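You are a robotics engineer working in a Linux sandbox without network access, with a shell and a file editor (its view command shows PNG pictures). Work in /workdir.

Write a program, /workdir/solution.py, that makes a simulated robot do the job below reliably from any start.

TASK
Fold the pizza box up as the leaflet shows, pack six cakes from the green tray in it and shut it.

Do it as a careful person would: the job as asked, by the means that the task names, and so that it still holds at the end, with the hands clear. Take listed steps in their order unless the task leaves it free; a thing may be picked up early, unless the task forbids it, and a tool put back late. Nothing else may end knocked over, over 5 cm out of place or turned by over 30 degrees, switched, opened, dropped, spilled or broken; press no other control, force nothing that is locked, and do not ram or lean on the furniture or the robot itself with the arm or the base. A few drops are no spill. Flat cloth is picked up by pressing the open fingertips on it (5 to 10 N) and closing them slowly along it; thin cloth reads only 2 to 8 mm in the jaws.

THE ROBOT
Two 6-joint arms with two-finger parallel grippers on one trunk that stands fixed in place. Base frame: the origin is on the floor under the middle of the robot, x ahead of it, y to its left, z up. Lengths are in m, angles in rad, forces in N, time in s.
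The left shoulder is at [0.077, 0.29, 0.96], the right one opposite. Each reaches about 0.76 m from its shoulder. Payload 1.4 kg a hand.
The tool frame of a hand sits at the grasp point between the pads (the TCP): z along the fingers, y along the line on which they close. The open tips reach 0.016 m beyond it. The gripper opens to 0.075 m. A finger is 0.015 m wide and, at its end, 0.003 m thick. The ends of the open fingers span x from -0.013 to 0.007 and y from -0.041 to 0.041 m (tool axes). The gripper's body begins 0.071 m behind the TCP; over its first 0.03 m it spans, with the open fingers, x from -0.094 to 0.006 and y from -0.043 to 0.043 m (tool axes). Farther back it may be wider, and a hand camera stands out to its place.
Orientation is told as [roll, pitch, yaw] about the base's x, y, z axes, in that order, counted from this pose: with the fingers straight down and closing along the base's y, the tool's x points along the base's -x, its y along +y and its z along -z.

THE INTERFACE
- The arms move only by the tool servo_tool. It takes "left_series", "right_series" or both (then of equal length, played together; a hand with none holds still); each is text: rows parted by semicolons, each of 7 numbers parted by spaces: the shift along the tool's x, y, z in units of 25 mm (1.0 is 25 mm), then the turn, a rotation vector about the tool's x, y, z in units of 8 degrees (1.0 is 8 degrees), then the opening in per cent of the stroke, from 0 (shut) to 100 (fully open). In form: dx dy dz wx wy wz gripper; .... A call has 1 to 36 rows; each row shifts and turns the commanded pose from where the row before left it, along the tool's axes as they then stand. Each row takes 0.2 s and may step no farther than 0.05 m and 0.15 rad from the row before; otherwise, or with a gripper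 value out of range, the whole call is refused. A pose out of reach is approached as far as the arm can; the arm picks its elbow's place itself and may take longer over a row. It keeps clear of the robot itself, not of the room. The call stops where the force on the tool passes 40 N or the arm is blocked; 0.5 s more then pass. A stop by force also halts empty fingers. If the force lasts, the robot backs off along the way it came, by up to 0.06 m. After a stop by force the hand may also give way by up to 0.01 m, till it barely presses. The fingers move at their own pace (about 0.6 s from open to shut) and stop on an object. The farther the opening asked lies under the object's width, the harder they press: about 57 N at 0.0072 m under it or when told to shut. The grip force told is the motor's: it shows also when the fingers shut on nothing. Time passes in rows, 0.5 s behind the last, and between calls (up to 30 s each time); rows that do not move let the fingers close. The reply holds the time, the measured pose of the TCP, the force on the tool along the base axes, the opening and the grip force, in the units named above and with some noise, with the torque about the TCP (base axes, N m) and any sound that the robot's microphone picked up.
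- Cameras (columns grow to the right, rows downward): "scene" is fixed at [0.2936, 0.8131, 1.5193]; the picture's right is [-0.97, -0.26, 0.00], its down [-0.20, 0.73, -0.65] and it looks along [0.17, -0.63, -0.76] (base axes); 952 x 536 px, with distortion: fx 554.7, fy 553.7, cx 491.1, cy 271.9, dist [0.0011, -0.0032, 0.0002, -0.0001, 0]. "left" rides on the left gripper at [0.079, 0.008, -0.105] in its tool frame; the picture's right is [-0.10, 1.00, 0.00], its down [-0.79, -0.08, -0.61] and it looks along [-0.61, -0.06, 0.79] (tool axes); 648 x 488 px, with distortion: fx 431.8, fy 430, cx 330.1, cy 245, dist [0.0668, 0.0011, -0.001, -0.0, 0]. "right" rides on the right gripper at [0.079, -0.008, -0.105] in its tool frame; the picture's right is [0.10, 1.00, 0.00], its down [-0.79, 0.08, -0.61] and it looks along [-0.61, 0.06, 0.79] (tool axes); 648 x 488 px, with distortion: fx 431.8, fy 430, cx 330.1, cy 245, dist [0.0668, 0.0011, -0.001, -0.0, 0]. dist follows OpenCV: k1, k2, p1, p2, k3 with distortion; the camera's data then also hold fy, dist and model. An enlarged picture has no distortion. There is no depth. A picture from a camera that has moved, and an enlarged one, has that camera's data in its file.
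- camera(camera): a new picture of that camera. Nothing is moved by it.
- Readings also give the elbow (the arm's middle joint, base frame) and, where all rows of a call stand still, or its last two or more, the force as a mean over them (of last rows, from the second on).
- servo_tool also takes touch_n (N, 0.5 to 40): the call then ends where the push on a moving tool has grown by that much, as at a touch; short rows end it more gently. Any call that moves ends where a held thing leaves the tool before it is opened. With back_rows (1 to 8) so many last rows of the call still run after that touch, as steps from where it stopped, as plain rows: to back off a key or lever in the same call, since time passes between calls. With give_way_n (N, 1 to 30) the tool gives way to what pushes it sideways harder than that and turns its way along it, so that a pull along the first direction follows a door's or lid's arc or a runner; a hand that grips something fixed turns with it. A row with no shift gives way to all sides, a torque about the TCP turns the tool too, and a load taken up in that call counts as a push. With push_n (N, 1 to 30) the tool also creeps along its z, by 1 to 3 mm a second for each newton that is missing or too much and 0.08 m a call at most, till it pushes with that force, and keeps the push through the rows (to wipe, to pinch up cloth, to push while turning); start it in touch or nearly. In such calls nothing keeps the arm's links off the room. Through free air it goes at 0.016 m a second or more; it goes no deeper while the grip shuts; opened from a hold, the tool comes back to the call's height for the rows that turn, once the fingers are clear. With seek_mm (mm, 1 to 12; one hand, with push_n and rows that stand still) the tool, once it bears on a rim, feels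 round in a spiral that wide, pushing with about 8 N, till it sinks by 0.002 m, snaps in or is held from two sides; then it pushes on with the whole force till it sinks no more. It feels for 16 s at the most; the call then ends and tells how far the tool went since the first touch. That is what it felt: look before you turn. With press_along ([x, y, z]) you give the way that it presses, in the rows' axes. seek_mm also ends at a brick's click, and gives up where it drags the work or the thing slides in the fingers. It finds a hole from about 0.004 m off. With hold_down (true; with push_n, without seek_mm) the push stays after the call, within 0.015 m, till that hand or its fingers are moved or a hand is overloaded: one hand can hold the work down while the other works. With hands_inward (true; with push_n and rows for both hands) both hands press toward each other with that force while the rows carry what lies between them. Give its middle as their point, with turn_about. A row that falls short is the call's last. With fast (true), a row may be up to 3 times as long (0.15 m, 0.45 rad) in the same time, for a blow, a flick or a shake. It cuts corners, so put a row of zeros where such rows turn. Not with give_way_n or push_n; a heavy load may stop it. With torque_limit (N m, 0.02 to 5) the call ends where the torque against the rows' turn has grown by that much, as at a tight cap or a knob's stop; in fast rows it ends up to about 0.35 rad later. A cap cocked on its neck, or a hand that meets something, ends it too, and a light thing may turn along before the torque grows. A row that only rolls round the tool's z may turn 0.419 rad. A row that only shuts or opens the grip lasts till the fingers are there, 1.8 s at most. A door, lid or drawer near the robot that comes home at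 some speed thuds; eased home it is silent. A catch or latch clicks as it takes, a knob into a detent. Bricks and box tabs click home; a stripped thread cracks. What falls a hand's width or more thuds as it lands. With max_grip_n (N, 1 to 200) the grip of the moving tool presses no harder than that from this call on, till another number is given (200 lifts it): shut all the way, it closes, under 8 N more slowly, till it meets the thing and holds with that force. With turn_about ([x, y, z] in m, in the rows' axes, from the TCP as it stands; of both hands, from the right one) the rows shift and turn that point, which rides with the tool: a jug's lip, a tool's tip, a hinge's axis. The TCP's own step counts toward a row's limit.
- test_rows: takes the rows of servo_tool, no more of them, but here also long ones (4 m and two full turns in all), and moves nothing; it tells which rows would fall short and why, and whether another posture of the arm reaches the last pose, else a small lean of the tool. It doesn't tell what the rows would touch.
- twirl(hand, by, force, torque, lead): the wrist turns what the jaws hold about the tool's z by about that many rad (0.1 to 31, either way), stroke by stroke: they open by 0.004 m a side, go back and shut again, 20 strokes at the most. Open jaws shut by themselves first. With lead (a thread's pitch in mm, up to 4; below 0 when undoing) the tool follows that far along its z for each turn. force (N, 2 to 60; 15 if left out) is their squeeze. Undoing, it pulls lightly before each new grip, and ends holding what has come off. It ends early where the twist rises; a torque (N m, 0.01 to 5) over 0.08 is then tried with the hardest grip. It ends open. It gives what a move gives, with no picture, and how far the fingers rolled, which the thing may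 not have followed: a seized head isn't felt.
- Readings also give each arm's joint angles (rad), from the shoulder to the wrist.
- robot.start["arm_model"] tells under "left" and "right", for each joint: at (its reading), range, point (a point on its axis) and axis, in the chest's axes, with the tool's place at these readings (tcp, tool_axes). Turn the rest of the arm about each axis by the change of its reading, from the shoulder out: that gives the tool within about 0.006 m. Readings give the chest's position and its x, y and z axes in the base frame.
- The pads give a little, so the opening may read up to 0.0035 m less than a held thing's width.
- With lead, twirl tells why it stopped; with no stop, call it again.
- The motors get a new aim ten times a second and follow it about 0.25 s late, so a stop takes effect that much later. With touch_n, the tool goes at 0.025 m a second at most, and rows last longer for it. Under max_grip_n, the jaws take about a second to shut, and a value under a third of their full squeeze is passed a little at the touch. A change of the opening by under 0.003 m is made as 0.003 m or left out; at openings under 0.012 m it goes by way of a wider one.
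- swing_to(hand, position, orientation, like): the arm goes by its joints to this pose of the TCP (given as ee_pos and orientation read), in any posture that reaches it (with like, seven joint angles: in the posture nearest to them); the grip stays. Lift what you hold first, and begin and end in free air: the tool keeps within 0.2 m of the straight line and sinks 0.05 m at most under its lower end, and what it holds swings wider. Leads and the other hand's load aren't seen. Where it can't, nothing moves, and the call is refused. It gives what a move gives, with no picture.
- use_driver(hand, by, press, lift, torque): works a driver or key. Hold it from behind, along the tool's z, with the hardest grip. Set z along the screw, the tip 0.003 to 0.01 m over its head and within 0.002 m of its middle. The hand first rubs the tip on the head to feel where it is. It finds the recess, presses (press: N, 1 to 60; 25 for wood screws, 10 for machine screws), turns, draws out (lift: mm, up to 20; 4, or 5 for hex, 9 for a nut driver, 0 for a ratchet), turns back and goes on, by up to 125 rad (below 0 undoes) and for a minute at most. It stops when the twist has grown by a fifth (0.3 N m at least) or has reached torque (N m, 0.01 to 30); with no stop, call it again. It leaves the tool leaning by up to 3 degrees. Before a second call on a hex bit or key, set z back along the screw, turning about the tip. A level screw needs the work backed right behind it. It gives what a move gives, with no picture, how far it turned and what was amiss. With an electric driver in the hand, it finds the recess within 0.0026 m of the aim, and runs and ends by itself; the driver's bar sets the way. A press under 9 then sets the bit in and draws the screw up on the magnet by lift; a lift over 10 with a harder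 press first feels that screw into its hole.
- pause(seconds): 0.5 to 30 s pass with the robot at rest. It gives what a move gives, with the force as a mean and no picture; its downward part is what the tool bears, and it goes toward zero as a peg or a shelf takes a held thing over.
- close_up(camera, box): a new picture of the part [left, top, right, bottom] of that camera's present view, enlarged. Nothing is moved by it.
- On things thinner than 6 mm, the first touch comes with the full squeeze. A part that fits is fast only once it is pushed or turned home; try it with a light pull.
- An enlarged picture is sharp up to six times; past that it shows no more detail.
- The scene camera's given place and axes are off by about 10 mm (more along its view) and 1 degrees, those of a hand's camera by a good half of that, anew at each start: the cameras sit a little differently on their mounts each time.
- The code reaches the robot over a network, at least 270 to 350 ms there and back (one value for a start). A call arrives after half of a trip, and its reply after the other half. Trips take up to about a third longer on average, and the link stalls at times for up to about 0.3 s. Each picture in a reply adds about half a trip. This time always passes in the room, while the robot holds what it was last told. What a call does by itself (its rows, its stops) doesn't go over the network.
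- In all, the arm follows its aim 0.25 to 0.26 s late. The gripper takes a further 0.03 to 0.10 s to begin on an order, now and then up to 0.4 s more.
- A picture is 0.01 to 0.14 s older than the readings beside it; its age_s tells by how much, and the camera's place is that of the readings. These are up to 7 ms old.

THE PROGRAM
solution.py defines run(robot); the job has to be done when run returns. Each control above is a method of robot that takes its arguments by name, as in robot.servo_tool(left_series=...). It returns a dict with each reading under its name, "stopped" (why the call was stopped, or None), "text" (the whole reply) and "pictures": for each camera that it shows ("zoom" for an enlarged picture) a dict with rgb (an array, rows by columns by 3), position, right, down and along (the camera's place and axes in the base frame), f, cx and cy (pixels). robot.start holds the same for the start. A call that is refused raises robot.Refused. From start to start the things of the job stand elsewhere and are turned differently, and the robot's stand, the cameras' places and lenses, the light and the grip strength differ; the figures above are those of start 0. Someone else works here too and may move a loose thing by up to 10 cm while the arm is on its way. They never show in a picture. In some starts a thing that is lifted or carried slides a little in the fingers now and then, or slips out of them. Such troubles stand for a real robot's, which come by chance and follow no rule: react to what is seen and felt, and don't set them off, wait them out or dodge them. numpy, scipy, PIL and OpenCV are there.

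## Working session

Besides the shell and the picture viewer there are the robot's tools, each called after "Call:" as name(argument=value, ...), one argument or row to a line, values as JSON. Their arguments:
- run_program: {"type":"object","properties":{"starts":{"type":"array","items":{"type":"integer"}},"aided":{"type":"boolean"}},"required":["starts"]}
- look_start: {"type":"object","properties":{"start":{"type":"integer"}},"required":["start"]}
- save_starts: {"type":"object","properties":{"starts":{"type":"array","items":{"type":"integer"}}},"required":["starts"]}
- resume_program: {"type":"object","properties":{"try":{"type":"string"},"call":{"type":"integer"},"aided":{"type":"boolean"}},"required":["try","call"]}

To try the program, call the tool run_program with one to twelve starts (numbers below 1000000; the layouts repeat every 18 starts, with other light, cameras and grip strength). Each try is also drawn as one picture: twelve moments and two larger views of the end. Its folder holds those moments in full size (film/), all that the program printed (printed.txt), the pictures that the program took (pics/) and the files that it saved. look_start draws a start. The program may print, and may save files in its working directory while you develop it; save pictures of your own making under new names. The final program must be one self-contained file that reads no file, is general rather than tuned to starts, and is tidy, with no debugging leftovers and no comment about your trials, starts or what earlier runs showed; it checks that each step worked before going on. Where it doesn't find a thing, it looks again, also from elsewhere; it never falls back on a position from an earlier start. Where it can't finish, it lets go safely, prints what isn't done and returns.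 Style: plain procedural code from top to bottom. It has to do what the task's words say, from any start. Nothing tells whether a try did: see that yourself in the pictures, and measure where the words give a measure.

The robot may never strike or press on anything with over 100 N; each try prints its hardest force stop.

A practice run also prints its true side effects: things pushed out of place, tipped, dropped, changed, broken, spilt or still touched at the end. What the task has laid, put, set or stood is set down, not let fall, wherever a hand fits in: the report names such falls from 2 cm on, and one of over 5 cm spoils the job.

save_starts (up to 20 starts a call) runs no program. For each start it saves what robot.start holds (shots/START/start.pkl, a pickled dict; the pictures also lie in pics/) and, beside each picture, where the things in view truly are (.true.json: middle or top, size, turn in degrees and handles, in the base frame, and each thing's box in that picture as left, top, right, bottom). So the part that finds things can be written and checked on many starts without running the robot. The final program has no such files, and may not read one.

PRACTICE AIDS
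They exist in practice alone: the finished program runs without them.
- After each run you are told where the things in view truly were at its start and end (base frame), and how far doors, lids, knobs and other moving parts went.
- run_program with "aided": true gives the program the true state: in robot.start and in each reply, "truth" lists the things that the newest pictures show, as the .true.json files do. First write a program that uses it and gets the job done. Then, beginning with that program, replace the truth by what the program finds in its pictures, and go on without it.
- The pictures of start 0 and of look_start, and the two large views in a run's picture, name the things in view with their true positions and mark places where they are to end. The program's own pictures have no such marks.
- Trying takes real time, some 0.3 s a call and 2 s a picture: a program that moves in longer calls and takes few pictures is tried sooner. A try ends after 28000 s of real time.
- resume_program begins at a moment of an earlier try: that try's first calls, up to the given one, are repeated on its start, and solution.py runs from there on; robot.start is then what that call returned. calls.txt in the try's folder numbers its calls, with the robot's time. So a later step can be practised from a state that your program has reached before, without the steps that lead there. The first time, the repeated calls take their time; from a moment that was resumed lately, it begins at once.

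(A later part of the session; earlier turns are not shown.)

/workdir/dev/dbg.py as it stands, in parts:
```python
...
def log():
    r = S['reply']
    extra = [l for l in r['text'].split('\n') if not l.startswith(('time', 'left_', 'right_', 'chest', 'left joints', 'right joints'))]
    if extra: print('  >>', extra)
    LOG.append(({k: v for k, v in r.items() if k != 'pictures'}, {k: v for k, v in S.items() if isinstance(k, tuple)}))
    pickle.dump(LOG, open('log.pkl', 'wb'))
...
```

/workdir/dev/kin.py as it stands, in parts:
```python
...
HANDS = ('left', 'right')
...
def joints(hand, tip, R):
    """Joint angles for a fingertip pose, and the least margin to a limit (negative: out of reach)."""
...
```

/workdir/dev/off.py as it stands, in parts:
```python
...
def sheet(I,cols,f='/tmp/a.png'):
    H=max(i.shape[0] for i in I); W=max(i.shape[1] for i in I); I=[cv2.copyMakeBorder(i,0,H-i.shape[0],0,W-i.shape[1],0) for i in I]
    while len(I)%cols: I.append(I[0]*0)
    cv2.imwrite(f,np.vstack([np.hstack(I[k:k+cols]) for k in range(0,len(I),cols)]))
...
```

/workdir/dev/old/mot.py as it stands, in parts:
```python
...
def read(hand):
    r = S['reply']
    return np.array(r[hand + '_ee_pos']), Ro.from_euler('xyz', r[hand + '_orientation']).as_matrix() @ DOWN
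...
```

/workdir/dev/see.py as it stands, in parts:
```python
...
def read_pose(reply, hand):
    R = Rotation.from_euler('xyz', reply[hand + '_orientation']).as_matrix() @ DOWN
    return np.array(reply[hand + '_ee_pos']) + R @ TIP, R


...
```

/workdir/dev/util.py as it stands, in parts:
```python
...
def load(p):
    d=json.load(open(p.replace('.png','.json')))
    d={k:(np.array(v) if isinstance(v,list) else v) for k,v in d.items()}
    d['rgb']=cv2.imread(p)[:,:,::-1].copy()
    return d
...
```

```bash
cd /workdir; cat dev/kin.py dev/mot.py dev/card.py
```

```text
import numpy as np
import cv2
from scipy.optimize import least_squares
from scipy.spatial.transform import Rotation

HANDS = ('left', 'right')
SHOULDER = {'left': np.array([0.06, 0.3, 0.96]), 'right': np.array([0.06, -0.3, 0.96])}
UP = np.array([0.0, 0.0, 1.0])
DOWN = np.diag([-1.0, 1.0, -1.0])
TIP = np.array([0.0, 0.0, 0.016])
WRIST = np.array([-0.0441, 0.0, -0.1825])
STIFFNESS = np.array([80.0, 80.0, 80.0, 10.0, 10.0, 10.0])


def turned(vector):
    return cv2.Rodrigues(np.asarray(vector, float))[0]


def rot(axis, degrees):
    return turned(unit(axis) * np.radians(degrees))


def unit(v):
    return np.asarray(v, float) / np.linalg.norm(v)


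def joints(hand, tip, R):
    """Joint angles for a fingertip pose, and the least margin to a limit (negative: out of reach)."""
    w = tip + R @ WRIST - SHOULDER[hand]
    turn = np.arctan2(w[1], w[0])
    out = np.array([np.cos(turn), np.sin(turn), 0.0])
    pitch = np.arctan2(R[:, 2] @ out, R[2, 2]) % (2 * np.pi)
    swing = np.arcsin(np.clip(R[:, 2] @ np.cross(UP, out), -1, 1))
    axis = np.sin(pitch) * UP - np.cos(pitch) * out
    roll = np.arctan2(axis @ R[:, 1], -axis @ R[:, 0])
    r, h = w @ out - 0.02 - 0.074 * np.sin(pitch), w[2] - 0.074 * np.cos(pitch)
    span = np.hypot(r, h)
    bend = np.arccos(np.clip((span ** 2 - 0.264 ** 2 - 0.2522 ** 2) / (2 * 0.264 * 0.2522), -1, 1))
    lift = np.arctan2(r, h) - np.arctan2(0.2522 * np.sin(bend), 0.264 + 0.2522 * np.cos(bend))
    elbow = bend + 0.2405
    wrist = pitch - lift - elbow
    margin = min(2.059 - lift, 3.054 - elbow, 1.535 - abs(wrist), 1.535 - abs(swing), 2.059 - abs(roll), (0.5162 - span) * 8)
    return np.array([turn, lift, elbow, wrist, swing, roll]), margin


def chain(hand, q):
    """Fingertip pose, joint places and joint axes for the given joint angles."""
    out = np.array([np.cos(q[0]), np.sin(q[0]), 0.0])
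    side = np.cross(UP, out)
    points = [SHOULDER[hand], SHOULDER[hand] + 0.02 * out]
    for length, angle in [(0.264, q[1]), (0.2522, q[1] + q[2] - 0.2405), (0.074, q[1] + q[2] + q[3])]:
        along = np.sin(angle) * out + np.cos(angle) * UP
        points.append(points[-1] + length * along)
    axis = np.cross(along, side)
    z = np.cos(q[4]) * along + np.sin(q[4]) * side
    x = -np.cos(q[5]) * axis + np.sin(q[5]) * np.cross(axis, z)
    R = np.array([x, np.cross(z, x), z]).T
    return points[-1] - R @ WRIST, R, np.array(points + points[-1:]), np.array([UP, side, side, side, axis, z])


S = {}
FRICTION = np.zeros(6)


def pose(tip, R, grip=0.0, push=(0, 0, 0), twist=(0, 0, 0)):
    """What a hand is to do: fingertip place, axes, opening (m), and the force and torque it is to exert."""
    return np.array(tip, float), R, grip, np.array([*push, *twist], float)


def measured(hand):
    reply = S['reply']
    R = Rotation.from_euler('xyz', reply[hand + '_orientation']).as_matrix() @ DOWN
    return np.array(reply[hand + '_ee_pos']) + R @ TIP, R


def resync(hand, grip):
    S['aim', hand] = pose(*measured(hand), grip)
    S['sent', hand] = measured(hand)
    S['slack', hand] = np.zeros(6)


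def begin(robot):
    S['robot'], S['reply'] = robot, robot.start
    for hand in HANDS:
        resync(hand, min(0.075, robot.start[hand + '_grip_width']))


def command(hand, aim):
    """The pose to ask of the soft arm so that it comes to `aim` and pushes as wanted there."""
    q = joints(hand, *aim[:2])[0]
    moved = q - joints(hand, *S['aim', hand][:2])[0]
    S['slack', hand] = np.clip(S['slack', hand] + 3 * moved, -FRICTION, FRICTION)
    tip, _, points, axes = chain(hand, q)
    torque = np.cross(axes, tip - points) @ aim[3][:3] + axes @ aim[3][3:]
    return chain(hand, q + torque / STIFFNESS + S['slack', hand])[:2]


def between(a, b, step, turn):
    w = Rotation.from_matrix(a[1].T @ b[1]).as_rotvec()
    n = int(np.ceil(max(1e-6, np.linalg.norm(b[0] - a[0]) / step, np.linalg.norm(w) / turn, np.linalg.norm(b[3][:3] - a[3][:3]) / 3)))
    return [(a[0] + (b[0] - a[0]) * k, a[1] @ Rotation.from_rotvec(w * k).as_matrix(), a[2] + (b[2] - a[2]) * k, a[3] + (b[3] - a[3]) * k)
            for k in np.arange(1, n + 1) / n]


def through(hand, poses, step=0.03, turn=0.1):
    poses = [S['aim', hand], *poses]
    return [p for a, b in zip(poses, poses[1:]) for p in between(a, b, step, turn)]


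def row(hand, aim):
    (a, A), (b, B) = S['sent', hand], command(hand, aim)
    shift = A.T @ (b - B @ TIP - a + A @ TIP)
    turn = Rotation.from_matrix(A.T @ B).as_rotvec()
    part = min(1.0, 0.049 / max(np.linalg.norm(shift), 1e-9), 0.148 / max(np.linalg.norm(turn), 1e-9))
    B = A @ Rotation.from_rotvec(turn * part).as_matrix()
    S['sent', hand], S['aim', hand] = (a - A @ TIP + A @ shift * part + B @ TIP, B), aim
    return ' '.join('%.5f' % x for x in [*shift * part / 0.025, *np.degrees(turn * part) / 8, np.clip(aim[2] / 0.00075, 0, 100)])


def play(paths, **options):
    """Runs the hands along their lists of poses; False if the robot stopped or fell short."""
    n = max(len(path) for path in paths.values())
    paths = {hand: path + path[-1:] * (n - len(path)) for hand, path in paths.items()}
    for h, p in paths.items():
        m = [joints(h, a[0], a[1])[1] for a in p]
        if min(m) < 0.02: print('REACH', h, np.round(min(m), 2), np.argmin(m), n, np.round(joints(h, *p[np.argmin(m)][:2])[0], 2))
    for i in range(0, n, 36):
        series = {hand + '_series': ';'.join(row(hand, aim) for aim in path[i:i + 36]) for hand, path in paths.items()}
        reply = S['reply'] = S['robot'].servo_tool(**series, **options)
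        log()
        if reply['stopped'] or 'commanded pose' in reply['text'] or 'out of reach' in reply['text']:
            for hand in paths:
                if reply['stopped'] or hand + ' hand' in reply['text']:
                    resync(hand, S['aim', hand][2])
            return False
    return True


def go(hand, *poses, step=0.03, turn=0.1, wait=0, **options):
    return play({hand: through(hand, poses, step, turn) + [poses[-1]] * wait}, **options)


TABLE = 0.74
HALF_CARD = 0.0015


def blank():
    """Panels of the flat blank as name: (parent, outline in m). An outline starts with its hinge and runs anticlockwise.
    The box frame has u across the blank, v from the front wall to the lid and z up."""
    panels = {
        'base': (None, [(-101.5, -81.5), (101.5, -81.5), (101.5, 81.5), (-101.5, 81.5)]),
        'front wall': ('base', [(101.5, -81.5), (-101.5, -81.5), (-101.5, -132.5), (101.5, -132.5)]),
        'wall top': ('front wall', [(97.3, -132.5), (-97.3, -132.5), (-97.1, -139.5), (97.1, -139.5)]),
        'inner wall': ('wall top', [(97.1, -139.5), (-97.1, -139.5), (-95.1, -188), (-73, -188), (-71.4, -191), (-39.8, -191), (-38, -188),
                                    (38, -188), (39.8, -191), (71.4, -191), (73, -188), (95.1, -188)]),
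        'back wall': ('base', [(-101.5, 81.5), (101.5, 81.5), (101.5, 132.5), (-101.5, 132.5)]),
        'lid': ('back wall', [(-97.5, 132.5), (97.5, 132.5), (97.5, 285.8), (-97.5, 285.8)]),
        'lid flap': ('lid', [(-92, 285.8), (92, 285.8), (80.7, 328.8), (-80.7, 328.8)])}
    for name, parent, outline in [
            ('side', 'base', [(101.5, 78.3), (101.5, -78.3), (152.4, -78.3), (152.4, 78.3)]),
            ('front ear', 'side', [(150.6, -78.3), (104.8, -78.3), (104.8, -136.5), (140, -136.5), (150.6, -117)]),
            ('back ear', 'side', [(104.8, 78.3), (150.6, 78.3), (150.6, 117), (140, 136.5), (104.8, 136.5)]),
            ('wing', 'lid', [(97.5, 279), (97.5, 137.8), (104.7, 139), (113, 144), (124, 156), (140.6, 186), (140.6, 262)])]:
        mirrored = [(-u, v) for u, v in outline[1::-1] + outline[:1:-1]]
        for where, points in (('far ', outline), ('near ', mirrored)):
            panels[where + name] = (where + parent if parent == 'side' else parent, points)
    return {name: (parent, np.array([(u / 1000, v / 1000, HALF_CARD) for u, v in points])) for name, (parent, points) in panels.items()}


PANELS = blank()


def inside(outline, points):
    hull = outline if len(outline) < 12 else outline[[0, 1, 2, -1]]
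    edges = np.roll(hull, -1, 0) - hull
    d = points[:, None] - hull
    return (edges[:, 0] * d[..., 1] - edges[:, 1] * d[..., 0] > 0).all(1)


def rims():
    """Points along the cut edges, the direction into the card at each, and its panel."""
    slots = [np.array([(u, -0.0735, HALF_CARD), (u + 0.0365, -0.0735, HALF_CARD), (u + 0.0365, -0.0785, HALF_CARD), (u, -0.0785, HALF_CARD)])
             for u in (-0.074, 0.0375)]
    points = []
    for name, outline in [(name, outline) for name, (_, outline) in PANELS.items()] + [('base', slot) for slot in slots]:
        others = [o for other, (_, o) in PANELS.items() if other != name]
        for a, b in zip(outline, np.roll(outline, -1, 0)):
            n, inward = int(np.linalg.norm(b - a) / 0.005), np.cross(UP, unit(b - a))
            points += [(p, inward, NAMES.index(name)) for p in (a + (b - a) * (k + 0.5) / n for k in range(n))
                       if not any(inside(o, (p - 0.001 * inward)[None])[0] for o in others)]
    return [np.array(column) for column in zip(*points)]


NAMES = list(PANELS)
RIM, RIM_INWARD, RIM_PANEL = rims()

# What is estimated from pictures: the box's place (x, y, turn), its hinge angles (degrees), each arm's errors
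# (joint offsets, shift of its base, its camera's seat), the scene camera's seat and the wobble of one view.
X = {'box': np.zeros(3), 'left': np.zeros(15), 'right': np.zeros(15), 'scene': np.zeros(6), 'wobble': np.zeros(6),
     **{name: np.zeros(1) for name in NAMES[1:]}}


def box_frame():
    return np.array([*X['box'][:2], TABLE]), turned(UP * X['box'][2])


def panel_frames():
    """Turn and shift that take each panel from the flat blank to where it is in the base frame."""
    frames = {'base': box_frame()[::-1]}
    for name in NAMES[1:]:
        parent, outline = PANELS[name]
        A, a = frames[parent]
        R = rot(outline[1] - outline[0], X[name][0])
        frames[name] = A @ R, a + A @ (outline[0] - R @ outline[0])
    return [np.array(column) for column in zip(*frames.values())]


def placed(points, panels):
    turns, shifts = panel_frames()
    return np.einsum('nij,nj->ni', turns[panels], points) + shifts[panels]
```

```bash
cd /workdir; cat dev/see.py dev/dbg.py dev/mk.sh dev/off.py dev/sheet.py
```

```text
ARM_DOUBT = np.array([0.025, 0.015, 0.015, 0.04, 0.05, 0.08, 0.012, 0.012, 0.012, 0.005, 0.005, 0.005, 0.012, 0.012, 0.012])
SCENE_DOUBT = np.array([0.01, 0.01, 0.02, 0.018, 0.018, 0.018])
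WOBBLE = np.array([0.001, 0.001, 0.001, 0.005, 0.005, 0.005])
BOX_DOUBT = np.array([0.05, 0.05, 0.3])


def read_pose(reply, hand):
    R = Rotation.from_euler('xyz', reply[hand + '_orientation']).as_matrix() @ DOWN
    return np.array(reply[hand + '_ee_pos']) + R @ TIP, R


def true_pose(hand, tip, R):
    tip, R = chain(hand, joints(hand, tip, R)[0] + X[hand][:6])[:2]
    return tip + X[hand][6:9], R


def view_of(name, picture, reply):
    """A picture with what is needed to place its camera, and an image in which card is brighter than table."""
    view = dict(picture, name=name, axes=np.array([picture['right'], picture['down'], picture['along']], float).T)
    view['logs'] = np.log(cv2.GaussianBlur(np.asarray(picture['rgb'], np.float32), (0, 0), 1.0) + 5)
    view['cardness'] = view['logs'] @ np.float32([-0.5, 1.0, 0.5])
    view['open'] = np.zeros(view['cardness'].shape, np.float32)
    view['open'][4:-4, 4:-4] = 1
    if name in HANDS:
        view['tool'] = read_pose(reply, name)
        tip, R = true_pose(name, *view['tool'])
        for sign in (-1, 1):
            finger = np.array([(0.006, -0.002, 0.002), (0.006, 0.005, 0.002), (-0.012, 0.005, 0.002), (-0.012, -0.002, 0.002), (0.008, -0.004, -0.076),
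                               (0.008, 0.027, -0.076), (-0.085, -0.004, -0.072), (-0.085, 0.02, -0.072), (0.008, 0.027, -0.065)])
            finger = (finger + [0, reply[name + '_grip_width'] / 2, 0]) * [1, sign, 1]
            hull = cv2.convexHull(project(view, tip + finger @ R.T).astype(np.int32))
            cv2.fillPoly(view['open'], [hull], 0)
            cv2.polylines(view['open'], [hull], True, 0, 24)
        view['open'][410:] = 0
    return view


def lens(view):
    """Place and axes of a view's camera under the present estimates."""
    position, axes = np.array(view['position'], float), view['axes']
    seat = X[view['name']][-6:] + X['wobble']
    position, axes = position + axes @ seat[:3], axes @ turned(seat[3:])
    if view['name'] in HANDS:
        tip, R = true_pose(view['name'], *view['tool'])
        change = R @ view['tool'][1].T
        position, axes = tip + change @ (position - view['tool'][0]), change @ axes
    return position, axes


def project(view, points):
    position, axes = lens(view)
    q = (points - position) @ axes
    xy = q[..., :2] / np.maximum(q[..., 2:], 0.01)
    k = view.get('dist', (0, 0))
    r2 = np.minimum((xy ** 2).sum(-1, keepdims=True), 2.0)
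    return xy * (1 + k[0] * r2 + k[1] * r2 ** 2) * [view['f'], view.get('fy', view['f'])] + [view['cx'], view['cy']]


def sample(image, pixels):
    flat = np.clip(pixels, -9999, 9999).reshape(-1, pixels.shape[-2], 2).astype(np.float32)
    return cv2.remap(image, flat, None, cv2.INTER_LINEAR, borderMode=cv2.BORDER_REPLICATE).reshape(pixels.shape[:-1] + image.shape[2:])


def visible_rim(view, panels=NAMES):
    """The rim points of these panels, on the face turned to the camera, that no other panel hides."""
    eye = lens(view)[0]
    turns, shifts = panel_frames()
    eyes = np.einsum('nji,nj->ni', turns, eye - shifts)
    keep = np.isin(RIM_PANEL, [NAMES.index(name) for name in panels])
    points, inward, panel = RIM[keep].copy(), RIM_INWARD[keep], RIM_PANEL[keep]
    points[:, 2] += np.sign(eyes[panel, 2] - HALF_CARD) * HALF_CARD
    world = placed(points, panel)
    seen = np.ones(len(points), bool)
    for k, name in enumerate(NAMES):
        local = (world - shifts[k]) @ turns[k]
        part = (HALF_CARD - local[:, 2]) / (eyes[k, 2] - local[:, 2] + 1e-9)
        seen &= ~((panel != k) & (part > 0) & (part < 1) & inside(PANELS[name][1], local + part[:, None] * (eyes[k] - local)))
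    points, inward, panel, world = points[seen], inward[seen], panel[seen], world[seen]
    pixels = project(view, world)
    tangent = project(view, placed(points + np.cross(inward, UP) * 0.001, panel)) - pixels
    normal = tangent[:, ::-1] * [-1, 1] / (np.linalg.norm(tangent, axis=1, keepdims=True) + 1e-9)
    normal *= np.sign(((project(view, placed(points + inward * 0.001, panel)) - pixels) * normal).sum(1, keepdims=True))
    return points, panel, pixels, normal


def edge_strength(view, pixels, normal, width=1.5):
    """How clearly the picture steps up to card along the normal at these pixels, from 0 to 1."""
    along = normal[..., ::-1] * [-2, 2]
    step = sum(sample(view['cardness'], pixels + normal * width + k * along) - sample(view['cardness'], pixels - normal * width + k * along)
               for k in (-1, 0, 1)) / 3
    step = np.maximum(step, 0)
    return step / (step + 0.15) * sample(view['open'], pixels)


def match(view, reach):
    """Pairs the visible rim points with the picture's edges within reach (pixels)."""
    points, panel, pixels, normal = visible_rim(view)
    if not len(points):
        return view, points, panel, pixels, normal, 0
    offsets = np.arange(-reach, reach + 0.1, 0.5)
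    strength = edge_strength(view, pixels[:, None] + normal[:, None] * offsets[:, None], normal[:, None])
    best = (strength * np.exp(-0.5 * (offsets / reach) ** 2 * (reach > 4))).argmax(1)
    good = (strength[np.arange(len(best)), best] > 0.28) & (best > 0) & (best < len(offsets) - 1)
    expected = sample(view['open'], pixels[None]).sum()
    return view, points[good], panel[good], (pixels + normal * offsets[best][:, None])[good], normal[good], expected


def misfit(pairs):
    return np.concatenate([((project(view, placed(points, panel)) - pixels) * normal).sum(1) for view, points, panel, pixels, normal, _ in pairs])


def solve(pairs, priors, scale=1.5):
    """Adjusts the estimates named in priors (name: (expected value, doubt)) to the paired points."""
    centre, doubt = (np.concatenate([np.broadcast_to(prior[k], X[name].shape) for name, prior in priors.items()]) for k in (0, 1))
    ends = np.cumsum([len(X[name]) for name in priors])[:-1]

    def residual(x):
        X.update(zip(priors, np.split(centre + x * doubt, ends)))
        error = misfit(pairs) / scale
        return np.concatenate([0.5 * np.sign(error) * np.sqrt(np.log1p(error ** 2)), x])

    residual(least_squares(residual, (np.concatenate([X[name] for name in priors]) - centre) / doubt, max_nfev=12, xtol=1e-4).x)


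def refine(views, doubts, reaches=(12, 7, 4, 3)):
    priors = {name: (X[name].copy(), doubt) for name, doubt in doubts.items()}
    for reach in reaches:
        solve([match(view, reach) for view in views], priors, max(1.2, reach / 3))


def support(view):
    """How many rim points lie on edges of the picture, and what part of those in view that is."""
    pairs = match(view, 3)
    count = (np.abs(misfit([pairs])) < 2).sum()
    return count, count / max(pairs[-1], 1)


def search_box(view, shift, turn, step):
    """Puts the box where its rim fits the picture best, within this shift and turn."""
    points, panel, _, normal = visible_rim(view)
    pick = slice(None, None, 2)
    centre = box_frame()[0]
    world = placed(points, panel)[pick] - centre
    blur = np.clip(0.4 * step * view['f'] / np.linalg.norm(lens(view)[0] - centre), 1.5, 8)
    soft = cv2.GaussianBlur(view['cardness'], (0, 0), blur)
    slope = np.dstack(np.gradient(soft)[::-1]) * (2.5 * blur * view['open'][..., None])
    slope = (slope / (np.linalg.norm(slope, axis=2, keepdims=True) + 0.15)).astype(np.float32)
    steps = np.arange(-round(shift / step), round(shift / step) + 1) * step
    shifts = np.stack(np.meshgrid(steps, steps, [0.0]), -1).reshape(-1, 3)
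    best = -1
    for angle in np.arange(-round(turn / step / 4), round(turn / step / 4) + 1) * step * 4:
        base = centre + world @ turned(UP * angle).T
        direction = normal[pick] @ turned(UP * angle)[:2, :2]
        score = np.maximum((sample(slope, project(view, base + shifts[:, None])) * direction).sum(-1), -0.1).sum(1)
        if score.max() > best:
            best, change = score.max(), [*shifts[score.argmax()][:2], angle]
    X['box'] = X['box'] + change


def calibrate(hand, views, scene):
    """Finds the arm's errors from its pictures of the box; returns the part of the rim points that agree."""
    pairs = [match(scene, 3)] if scene else []
    priors = {hand: (0, ARM_DOUBT), 'box': (X['box'].copy(), BOX_DOUBT), 'scene': (0, SCENE_DOUBT)} if scene else {hand: (0, ARM_DOUBT)}
    for view in views:
        box = X['box']
        search_box(view, 0.04, 0.16, 0.005)
        refine([view], {'box': BOX_DOUBT, 'wobble': WOBBLE * 8}, (16, 10, 6, 3))
        if support(view)[1] > 0.6:
            pairs.append(match(view, 3))
        X['box'], X['wobble'] = box, np.zeros(6)
        if pairs:
            solve(pairs, priors, 20)
            solve(pairs, priors, 3)
    pairs = pairs[:bool(scene)] + [match(view, 5) for view in views]
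    solve(pairs, priors)
    return np.mean([support(view)[1] for view in views])


import pickle
LOG = []
def log():
    r = S['reply']
    extra = [l for l in r['text'].split('\n') if not l.startswith(('time', 'left_', 'right_', 'chest', 'left joints', 'right joints'))]
    if extra: print('  >>', extra)
    LOG.append(({k: v for k, v in r.items() if k != 'pictures'}, {k: v for k, v in S.items() if isinstance(k, tuple)}))
    pickle.dump(LOG, open('log.pkl', 'wb'))
def truth():
    return {t['name'].replace('pizza box ', ''): t for t in S['reply'].get('truth', []) if t['name'] != 'cake'}
def tbox():
    T = truth(); b = T['pizza box']
    return np.array([*b['centre'][:2], 0.74]), rot([0, 0, 1], b['yaw'])
def show(tag='', hands=HANDS):
    T = truth(); r = S['reply']; s = '%s t=%.0f' % (tag, r['time'] if 'time' in r else -1)
    if 'pizza box' in T: b = T['pizza box']; s += ' box %s %s/%s' % (b['centre'][:2], b['yaw'], b['tilt'])
    ab = lambda n: ''.join(w[0] for w in n.split()).upper()
    s += ' ' + ' '.join('%s=%.0f' % (ab(n), t['now']) for n, t in T.items() if 'now' in t and abs(t['now']) > 0.6)
    for h in hands:
        p, R = measured(h); o, B = S['box']
        s += ' | %s %s aim %s F %s g%.0f' % (h[0], np.round(B.T @ (p - o) * 1000).astype(int), np.round(B.T @ (S['aim', h][0] - o) * 1000).astype(int), np.round(B.T @ r[h + '_wrist_force']).astype(int), r[h + '_grip_width'] * 1000)
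    print(s)
def snap(uvz=(0, 0, 0), size=0.15):
    o, B = S['box']; c = S['scene']
    q = o + B @ np.array(uvz) / 1000 - c['position']; d = q @ c['along']
    x = q @ c['right'] / d * c['f'] + c['cx']; y = q @ c['down'] / d * c['f'] + c['cy']; s = size / d * c['f']
    r = S['robot'].close_up(camera='scene', box=[int(max(0, x - s * 1.77)), int(max(0, y - s)), int(min(951, x + s * 1.77)), int(min(535, y + s))])
    if 'truth' in r: S['reply'] = dict(S['reply'], truth=r['truth'])
def at(uvz, R, g=0, push=(0, 0, 0)):
    o, B = S['box']
    return pose(o + B @ np.array(uvz, float) / 1000, B @ R, g / 1000, B @ np.array(push, float))
def tool(yaw, lean_dir=0, lean=0):
    a = np.radians(lean_dir)
    return rot([-np.sin(a), np.cos(a), 0], lean) @ rot([0, 0, 1], yaw) @ DOWN
def setup(robot, log=None):
    begin(robot)
    if 'scene' not in robot.start.get('pictures', {}):
        r = robot.camera(camera='scene'); S['scene'] = r['pictures']['scene']; S['reply'] = dict(S['reply'], truth=r.get('truth', []))
    else: S['scene'] = robot.start['pictures']['scene']
    S['box'] = tbox()
def bearing(hand, uvz):
    """direction (deg, box frame) from the point to the hand's shoulder, and distance"""
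    o, B = S['box']; d = B.T @ (SHOULDER[hand] - o) - np.array(uvz) / 1000
    return np.degrees(np.arctan2(d[1], d[0])), np.hypot(d[0], d[1])
#!/bin/bash
cd /workdir; cat dev/kin.py dev/mot.py dev/dbg.py dev/$1 > solution.py; python3 -m py_compile solution.py
import sys,glob,json,time,pickle
for _f in ['kin','card','see']: exec(open('/workdir/dev/%s.py'%_f).read())
sys.path.insert(0,'/workdir/dev'); from util import load
np.set_printoptions(precision=1,suppress=True,linewidth=200)
def draw(view,k=1.0):
    im=np.asarray(view['rgb'])[:,:,::-1].copy(); im=np.clip(im*np.clip(110/np.median(im),1,3),0,255).astype(np.uint8); im[view['open']==0]//=2
    im=cv2.resize(im,None,fx=k,fy=k,interpolation=cv2.INTER_AREA)
    _,_,p,n=visible_rim(view); s=edge_strength(view,p[:,None]+n[:,None]*np.arange(-2,2.1)[:,None],n[:,None]).max(1)
    for q,a in zip(p,s): cv2.circle(im,tuple(np.clip((q+.5)*k-.5,-999,2999).round().astype(int)),1,(0,255,0) if a>.28 else (0,0,255),-1)
    return im
def sheet(I,cols,f='/tmp/a.png'):
    H=max(i.shape[0] for i in I); W=max(i.shape[1] for i in I); I=[cv2.copyMakeBorder(i,0,H-i.shape[0],0,W-i.shape[1],0) for i in I]
    while len(I)%cols: I.append(I[0]*0)
    cv2.imwrite(f,np.vstack([np.hstack(I[k:k+cols]) for k in range(0,len(I),cols)]))
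def reset():
    for k in X: X[k]=np.zeros_like(X[k])
import cv2,numpy as np,glob,sys
run=sorted(glob.glob('/workdir/runs/%s*'%(sys.argv[1] if sys.argv[1]!='l' else '')))[-1]
pat=sys.argv[2] if len(sys.argv)>2 else 'zoom'
F=[f for f in sorted(glob.glob(run+'/pics/*.png'),key=lambda f:int(f.split('/')[-1].split('_')[0])) if any(p in f.split('/')[-1] for p in pat.split(','))]
if len(sys.argv)>3: F=eval('F['+sys.argv[3]+']') if ':' in sys.argv[3] else [F[int(i)] for i in sys.argv[3].split(',')]
cols=int(sys.argv[4]) if len(sys.argv)>4 else 3
W=int(sys.argv[5]) if len(sys.argv)>5 else 1500//cols
I=[]
for f in F:
    im=cv2.imread(f); im=cv2.resize(im,(W,int(im.shape[0]*W/im.shape[1])),interpolation=cv2.INTER_AREA)
    cv2.putText(im,f.split('/')[-1][:-4],(5,18),0,.55,(0,0,255),2); I.append(im)
H=max(i.shape[0] for i in I); I=[cv2.copyMakeBorder(i,0,H-i.shape[0],0,0,0) for i in I]
while len(I)%cols: I.append(I[0]*0)
cv2.imwrite('/tmp/a.png',np.vstack([np.hstack(I[k:k+cols]) for k in range(0,len(I),cols)])); print(run,len(F))
```

View /workdir/start0/pics/000_scene.png

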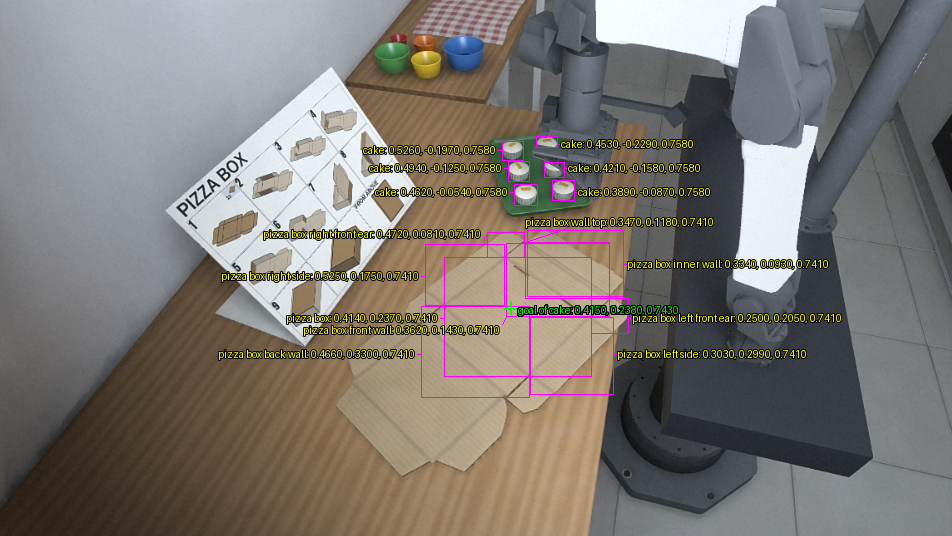

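```bash
cd /workdir; cat dev/e5.py; ls dev/old; cat dev/old/e4.py; cat dev/util.py; ls runs/013_start3 runs/013_start3/pics; cat dev/lay.py
```

```text
def run(robot):
    setup(robot)
    rng = np.random.default_rng(1)
    o, B = S['box']
    for h in ['left', 'right']:
        n = 0
        while n < (9 if h == 'left' else 5):
            uvz = np.r_[rng.uniform(-80, 80), rng.uniform(-100, 200) if h == 'left' else rng.uniform(-180, 0), rng.uniform(70, 170)]
            b, d = bearing(h, uvz)
            R = tool(b + 180 + rng.uniform(-95, 95), b + rng.uniform(-90, 90), rng.uniform(0, 35))
            P = at(uvz, R, 75 * (n % 2))
            if joints(h, P[0], P[1])[1] < 0.15 or P[0][0] < 0.36: continue
            if min(joints(h, a[0], a[1])[1] for a in through(h, [P])) < 0.05: continue
            n += 1
            go(h, P, wait=1); robot.camera(camera=h)
        if h == 'left': go(h, pose([0.33, 0.42, 0.98], DOWN))
    snap((0, 60, 0), 0.25)
    for side in (-1, 1):
        S['box'] = tbox()
        b, d = bearing('right', (-20 * side, -50, 0))
        lean = max(30, np.degrees(np.arcsin(np.clip((d - 0.49) / 0.256, 0, 0.85))))
        Rr = tool(b + 180, b, lean)
        go('right', at((-20 * side, -50, 70), Rr), at((-20 * side, -50, 15), Rr))
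        go('right', at((-20 * side, -50, 3), Rr), at((-20 * side, -50, 3), Rr, push=(0, 0, -12)), step=0.005); show('hold')
        b, d = bearing('left', (165 * side, 40, 0))
        Rl = tool(-90, 180, 8) if side < 0 else tool(0, 180, max(0, np.degrees(np.arcsin((d - 0.50) / 0.256))))
        go('left', at((0, 60, 150), tool(-45)), at((168 * side, 40, 80), Rl), at((168 * side, 40, 15), Rl))
        go('left', at((168 * side, 40, 0), Rl), at((168 * side, 40, 0), Rl, push=(0, 0, -3)), step=0.005); show('down', ['left'])
        go('left', at((155 * side, 40, 0), Rl, push=(-2 * side, 0, -3)), at((155 * side, 40, 0), Rl, push=(-4 * side, 0, -1)), step=0.004); show('in', ['left'])
        robot.camera(camera='left')
        for a in [5, 10, 20, 30, 45, 60, 90, 120, 140, 150, 160]:
            t = np.radians(a); f = np.interp(a, [0, 30, 60], [4, 3, 0]); r = np.interp(a, [0, 30, 60], [54, 52, 38]); off = np.interp(a, [30, 60], [0, 5])
            go('left', at((side * (101.5 + r * np.cos(t) + off * np.sin(t)), 40, r * np.sin(t) - off * np.cos(t)), Rl, push=(-side * f * np.cos(t), 0, -f * np.sin(t))), step=0.005); show('arc %d' % a, ['left'])
        snap((100 * side, 0, 30), 0.12)
        go('left', at((100 * side, 40, 55), Rl), at((120 * side, 40, 90), Rl), step=0.01); show('back')
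        go('right', at((-20 * side, -50, 3), Rr), at((-20 * side, -50, 70), Rr))
    snap((0, 0, 30), 0.15)
dbg.py
e1.py
e2.py
e3.py
e4.py
fitk.py
geo.py
kin.py
lay.py
mot.py
sheet.py
util.py
def run(robot):
    setup(robot)
    o,B=S['box']
    Rl = tool(-90,180,25); Rr = tool(50, -130, 25)
    go('left', at((-168, -10, 100), Rl))
    go('right', at((0, -160, 100), Rr)); go('right', at((0, -160, 15), Rr))
    for z in [0,-10,-20,-30]:
        go('right', at((0, -160, z), Rr), step=0.005); show('hold',['right'])
    go('left', at((-168, -10, 15), Rl))
    for z in [0, -8]:
        go('left', at((-168, -10, z), Rl), step=0.005); show('down', ['left'])
    for u in [-150,-135,-125]:
        go('left', at((u, -10, -5), Rl), step=0.005); show('in', ['left'])
    robot.camera(camera='left'); snap((-100,0,30),0.1)
    for a in [0,10,20,30,45,60,75,90,105,120,135,150,160]:
        t = np.radians(a); pre=np.interp(a,[0,45,90],[25,18,5])
        r=np.interp(a,[0,45,90],[51,42,38])
        go('left', at((-101.5 - r * np.cos(t)+pre, -10, r * np.sin(t)), Rl), step=0.005); show('arc %d'%a, ['left'])
        if a in (30,150): robot.camera(camera='left'); snap((-100,0,30),0.1)
    go('left', at((-100, -10, 60), Rl), at((-150, -10, 80), Rl), step=0.01); show('back')
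    snap((-100,0,30),0.1)
import cv2,json,numpy as np
def load(p):
    d=json.load(open(p.replace('.png','.json')))
    d={k:(np.array(v) if isinstance(v,list) else v) for k,v in d.items()}
    d['rgb']=cv2.imread(p)[:,:,::-1].copy()
    return d
def proj(c,P):
    P=np.asarray(P,float); Q=(P-c['position'])@np.array([c['right'],c['down'],c['along']]).T
    x=Q[...,0]/Q[...,2]; y=Q[...,1]/Q[...,2]
    if 'dist' in c:
        k1,k2,p1,p2,k3=c['dist']; r=x*x+y*y; g=1+k1*r+k2*r*r+k3*r**3
        x,y=x*g+2*p1*x*y+p2*(r+2*x*x), y*g+p1*(r+2*y*y)+2*p2*x*y
    return np.stack([x*c['f']+c['cx'],y*c.get('fy',c['f'])+c['cy']],-1)
def rect(c,o,yaw,z,ur,vr,res):
    u=np.arange(ur[0],ur[1],res); v=np.arange(vr[1],vr[0],-res)
    U,V=np.meshgrid(u,v); a=np.radians(yaw)
    P=np.stack([o[0]+U*np.cos(a)-V*np.sin(a),o[1]+U*np.sin(a)+V*np.cos(a),U*0+z],-1)
    m=proj(c,P).astype(np.float32)
    return cv2.remap(c['rgb'],m[...,0],m[...,1],cv2.INTER_CUBIC)
runs/013_start3:
calls.txt
film
film.png
log.pkl
pics
printed.txt
solution.py

runs/013_start3/pics:
000_left.json
000_left.png
000_right.json
000_right.png
000_scene.json
000_scene.png
002_left.json
002_left.png
005_left.json
005_left.png
007_left.json
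007_left.png
010_left.json
010_left.png
012_left.json
012_left.png
015_left.json
015_left.png
017_left.json
017_left.png
020_left.json
020_left.png
022_left.json
022_left.png
026_right.json
026_right.png
029_right.json
029_right.png
032_right.json
032_right.png
034_right.json
034_right.png
037_right.json
037_right.png
038_zoom.json
038_zoom.png
046_left.json
046_left.png
060_zoom.json
060_zoom.png
069_left.json
069_left.png
084_zoom.json
084_zoom.png
087_zoom.json
087_zoom.png
import sys; sys.path.insert(0,'dev')
from util import *
I=[]
for i in range(18):
    c=load(f'shots/{i}/pics/000_scene.png')
    im=rect(c,[0,0],0,0.741,(0.0,0.9),(-0.5,0.75),0.003)[:,:,::-1].copy()
    g=np.clip(110/np.median(im[im>0]),0.8,3); im=np.clip(im*g,0,255).astype(np.uint8)
    P=lambda x,y:(int(x/0.003),int((0.75-y)/0.003))
    for s in (1,-1):
        cv2.circle(im,P(0.06,0.3*s),3,(0,0,255),-1); cv2.circle(im,P(0.06,0.3*s),180,(0,0,255),1)
    cv2.putText(im,str(i),(5,25),0,.8,(0,255,255),2)
    I.append(im)
cv2.imwrite('/tmp/a.png',np.vstack([np.hstack(I[k:k+6]) for k in range(0,18,6)]))
```

```bash
cd /workdir; cat > /tmp/t1.py <<'E'
exec(open('/workdir/dev/off.py').read())
I=[]
for s in (3,5,10):
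    L=pickle.load(open(f'runs/013_start{s}/log.pkl','rb'))
    for f in ('005_left','007_left'):
        F=sorted(glob.glob(f'runs/013_start{s}/pics/*_left.png'))
        c=load(F[2 if f[2]=='5' else 3]); im=c['rgb'][:,:,::-1].copy()
        I.append(im[180:,:])
sheet(I,2)
print({k:v for k,v in c.items() if k!='rgb'})
E
python3 /tmp/t1.py
```

```text
{'position': array([0.3, 0.3, 1. ]), 'right': array([0.8, 0.5, 0.4]), 'down': array([-0. , -0.6,  0.8]), 'along': array([ 0.6, -0.7, -0.4]), 'f': 431.8, 'cx': 330.1, 'cy': 245.0, 'fy': 430.0, 'dist': array([ 0.1,  0. , -0. , -0. ,  0. ]), 'model': 'radial', 'age_s': 0.019}
```

View /tmp/a.png

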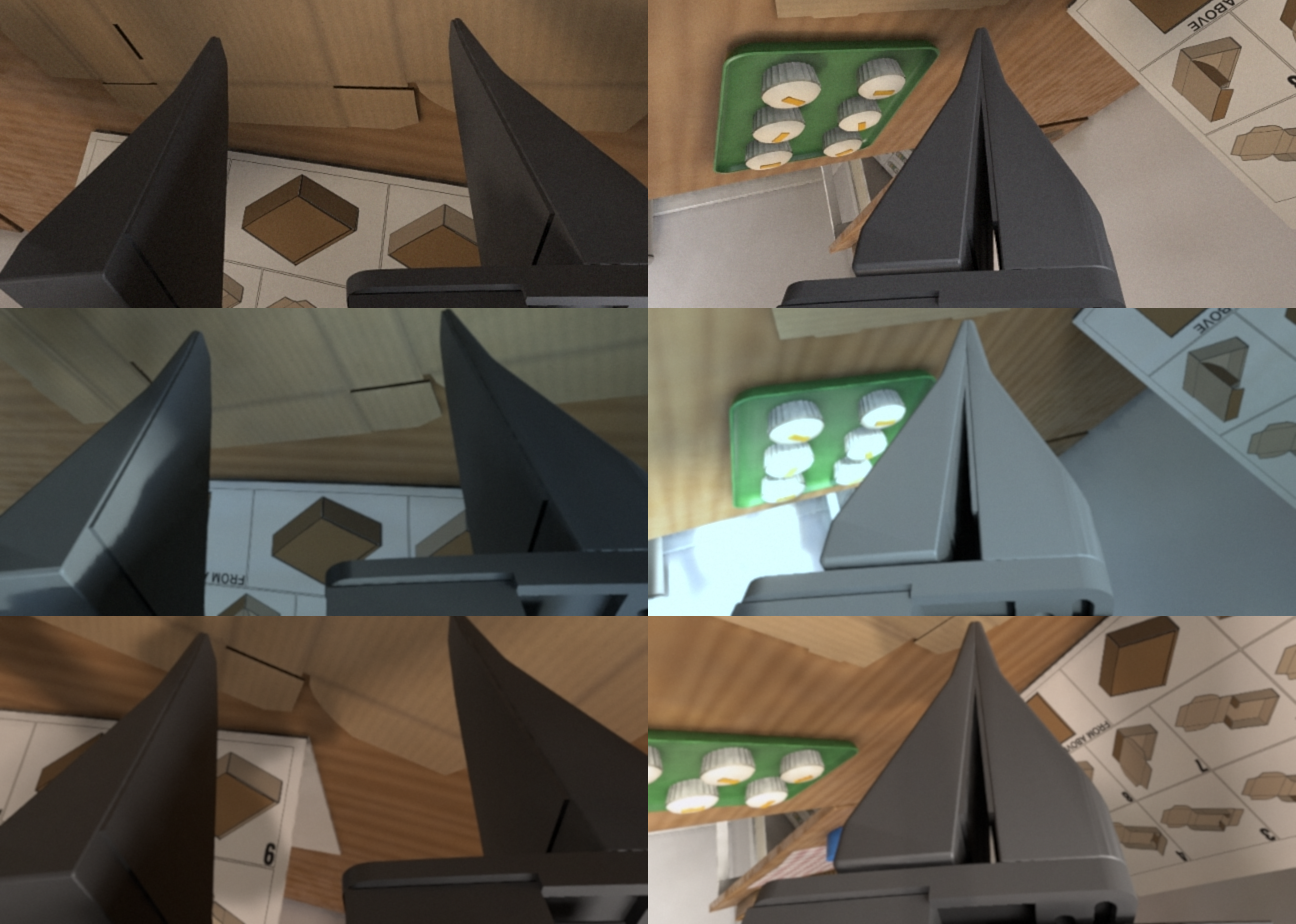

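```bash
cd /workdir; cat > /tmp/t2.py <<'E'
exec(open('/workdir/dev/off.py').read())
for s in (3,5):
    L=pickle.load(open(f'runs/013_start{s}/log.pkl','rb'))
    prev={}
    for r,St in L[:22]:
        for h in HANDS:
            qs=joints(h,*St['sent',h])[0]; qm=joints(h,*read_pose(r,h))[0]
            if h in prev and np.abs(qs-prev[h]).max()>1e-4:
                print(s,h[0],'move',np.round((qs-prev[h])*1000).astype(int),'err',np.round((qm-qs)*1000).astype(int),'mm',(read_pose(r,h)[0]-St['sent',h][0])*1000)
            prev[h]=qs
print(L[3][0]['text'])
for s in range(18):
    T=json.load(open(glob.glob(f'shots/{s}/pics/000_scene.true.json')[0]))
    T=T if isinstance(T,list) else T.get('things',T)
    b=[t for t in T if t['name']=='pizza box'][0]; c=np.array([t['centre'] for t in T if t['name']=='cake'])
    print(s,b['centre'][:2],b['yaw'],'cakes',len(c),c.min(0)[:2]*1000,c.max(0)[:2]*1000)
E
python3 /tmp/t2.py; python3 dev/lay.py
```

```text
3 l move [-250   51 -205  256  -49 1537] err [  4  -1  12 -15  -9  -5] mm [-0.1 -0.5 -2.2]
3 l move [-640 -434  447 -531  255  409] err [  8  14 -14  14 -16  -7] mm [ 0.2 -0.3 -1.9]
3 l move [ 668  594 -750  529 -575  183] err [ -4 -13   4  -9  10  -8] mm [1.7 0.  3.8]
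3 l move [ -618  -313   456  -448   739 -1701] err [  2   0  15 -15 -14   7] mm [-2.3 -0.8 -3.3]
3 l move [ 103   40 -191  223 -170  837] err [ -5 -13  12 -12  11 -10] mm [-0.2 -0.5  2.2]
3 l move [ 773 -118  311  138 -491 -595] err [ -7  -7  -6 -17  11   1] mm [5.3 2.3 1.9]
3 l move [-989  234 -523  313  743 -580] err [  2 -21  20 -15  -9   8] mm [-1.6 -0.1  2.6]
3 l move [   2  200 -218   38 -120  487] err [  1 -19  17 -18  10  -7] mm [2.2 1.2 3.1]
3 l move [ 913 -365  122  330 -149 1084] err [  2  -8  18 -19   9  -3] mm [-0.5  2.  -2.1]
3 r move [ 258  619 -558 -491  349 1204] err [ -3 -14   3  22  -9  -9] mm [-1.5 -5.   3.4]
3 r move [ 123  -10  -91  347 -529  119] err [ -2 -10  10 -11   5  -8] mm [0.5 0.6 2.6]
3 r move [  269    26   -55   -12   287 -2318] err [ -3 -11   6 -10  -8   5] mm [ 3.7 -0.2  4.1]
3 r move [-105 -313  606 -349 -317 1330] err [  4  16  -2   7   8 -11] mm [-4.7 -0.4 -7.1]
3 r move [  187   -67   309  -481   -83 -1645] err [-4 19 -9 15 -7  7] mm [ 0.5 -4.4 -7.2]
3 r move [-179  529 -769  247  282 1034] err [  5 -20 -10  15  -9 -12] mm [ 1.6  3.3 13.7]
3 r move [  0 106  59  79   0   0] err [  4 -92 -46 -88  -7 -10] mm [40.9 45.7 68.1]
3 l move [-1012   -22  1073 -1153    95   459] err [  439   293 -1097   881   -81  -336] mm [160.4  38.8 135.7]
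3 l move [ 123   33 -152  129  -19  -33] err [ 288   49 -575  249   29 -253] mm [157.9  32.4 111. ]
3 l move [102 -25 -85 -31  15  -3] err [ 186   74 -490  280   13 -251] mm [104.6  25.6  87.9]
3 l move [-69  -1  82 -98  26  50] err [ 255   75 -573  379  -13 -301] mm [115.9  35.4 100.2]
3 l move [-7 -7  4 12 -2  5] err [ 262   82 -577  366  -11 -306] mm [119.6  35.8  99.6]
5 l move [-229   91 -271  284  -52 1550] err [  0 -11   5  -7  -1 -14] mm [ 1.3 -0.5  2.9]
5 l move [-534 -375  461 -602  245  435] err [ 2 17 -8  9 -7 -9] mm [-1.1 -0.3 -5.3]
5 l move [ 588  566 -840  636 -561  149] err [ -3 -16  13 -13  14  -6] mm [0.7 0.7 3.3]
5 l move [ -542  -291   479  -484   735 -1680] err [  4  -5   5  -8 -12   7] mm [ 0.7 -0.3  1.6]
5 l move [-105 -324  608 -160  147 2114] err [ 2 16 -9  7 -4 -6] mm [-0.   0.3 -3.6]
5 l move [  192   373  -817   392  -317 -1277] err [ -3 -11   9  -9  11   8] mm [0.7 0.7 2.8]
5 l move [ 633 -202  456   51 -484 -653] err [-6 12 -3 -8 15  3] mm [ 1.2  0.5 -4.7]
5 l move [-820  363 -769  454  735 -518] err [  0 -13   9  -7  -8   3] mm [-0.5 -1.3  3.5]
5 l move [ 909 -461  364  203 -268 1568] err [ -7 -15  17 -10  14 -13] mm [-1.7 -0.5  0.3]
5 r move [ 464  640 -319 -602 -207  395] err [ -8 -18  13   4  12 -11] mm [-1.3 -3.5  4.3]
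5 r move [  189  -100   366  -507   -79 -1651] err [ -5  24 -17  20  -8  11] mm [ 0.8 -4.7 -8. ]
5 r move [-346  280 -763  827  598 1307] err [  3   3 -12  -1  -7 -12] mm [2.4 1.4 1.2]
5 r move [ 348  -99  200  -98 -874 -346] err [ -7  28 -24  21  14  13] mm [-0.6 -1.8 -8.4]
5 r move [-161 -321  725 -792  441  -24] err [ 4 16 -5  8 -7  5] mm [-2.1 -1.1 -6.7]
5 r move [   12   740 -1093   404   113   104] err [ -6  -5 -33  17  -6  -2] mm [ 7.4  0.5 13. ]
5 r move [  0 106  65  77   0   0] err [ -3 -94 -68 -87  -2  -4] mm [51.5 42.4 78.8]
5 l move [ -999   176   767 -1043    97   437] err [ 347  -30 -514   21  262 -297] mm [211.8  78.9 155.1]
5 l move [ 165  -74 -106  -21   90  -80] err [ 192    8 -351  -31  177 -193] mm [135.   55.9 112.2]
5 l move [ 60 -13 -53 -29  25 -11] err [ 122  -60  -94 -274  162  -80] mm [99.8 44.3 93. ]
5 l move [-187  155  112  -68  -77  137] err [ 308 -216 -203 -210  245 -218] mm [170.6  91.  169.9]
5 l move [ 138 -181  -11  -35   77  -63] err [ 171  -35 -191 -176  166 -155] mm [111.5  56.8 102.6]
time: 15.6
left_ee_pos: [0.5463, 0.2881, 0.8808]
left_orientation: [-0.192, -0.557, -0.726]
left_wrist_force: [-3.2, -0.4, 0.0]
left_wrist_torque: [0.04, -0.02, 0.04]
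left_grip_width: 0.0747
left_grip_force: 0.1
left_joint angles: [-0.094, 0.773, 0.0, 1.175, 0.941, 1.037, -0.805]
left_elbow: [0.264, 0.3188, 1.149]
right_ee_pos: [0.3207, -0.2316, 1.0104]
right_orientation: [0.012, -0.012, 0.002]
right_wrist_force: [0.5, -0.4, -0.5]
right_wrist_torque: [0.02, 0.0, 0.01]
right_grip_width: 0.075
right_grip_force: 0.0
right_joint angles: [0.216, 0.147, 0.0, 1.545, 1.436, 1.562, 0.215]
right_elbow: [0.117, -0.2869, 1.2209]
left joints allow a turn about the tool's z of: [1.222, -2.967]
chest position: [0.0, -0.0002, 0.9599]
chest axes: [[1.0, 0.0, 0.0], [0.0, 1.0, 0.0], [0.0, 0.0, 1.0]]
0 [0.414, 0.237] -29.0 cakes 6 [ 389. -229.] [526. -54.]
1 [0.507, 0.235] 19.0 cakes 6 [ 467. -212.] [ 624. -130.]
2 [0.396, 0.123] 17.0 cakes 6 [ 274. -346.] [ 428. -173.]
3 [0.435, 0.186] 6.0 cakes 6 [ 372. -251.] [456. -93.]
4 [0.489, 0.273] -5.0 cakes 6 [ 407. -188.] [582. -38.]
5 [0.493, 0.153] 8.0 cakes 6 [ 443. -313.] [ 525. -156.]
6 [0.46, 0.164] 18.0 cakes 6 [ 337. -248.] [ 502. -149.]
7 [0.417, 0.197] -2.0 cakes 6 [ 347. -229.] [514. -62.]
8 [0.434, 0.252] 27.0 cakes 6 [ 264. -152.] [439.  -3.]
9 [0.457, 0.042] -20.0 cakes 6 [ 372. -363.] [ 547. -223.]
10 [0.46, 0.209] -19.0 cakes 6 [ 334. -275.] [ 502. -167.]
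11 [0.358, 0.257] -18.0 cakes 6 [ 291. -173.] [465. -45.]
12 [0.39, 0.241] -6.0 cakes 6 [ 362. -281.] [ 525. -110.]
13 [0.354, 0.139] -16.0 cakes 6 [ 284. -340.] [ 415. -165.]
14 [0.398, 0.276] -9.0 cakes 6 [ 348. -205.] [ 506. -121.]
15 [0.48, 0.308] 8.0 cakes 5 [ 472. -140.] [564.  27.]
16 [0.448, 0.204] 4.0 cakes 6 [ 414. -224.] [510. -61.]
17 [0.348, 0.176] -9.0 cakes 6 [ 301. -245.] [ 471. -132.]
```

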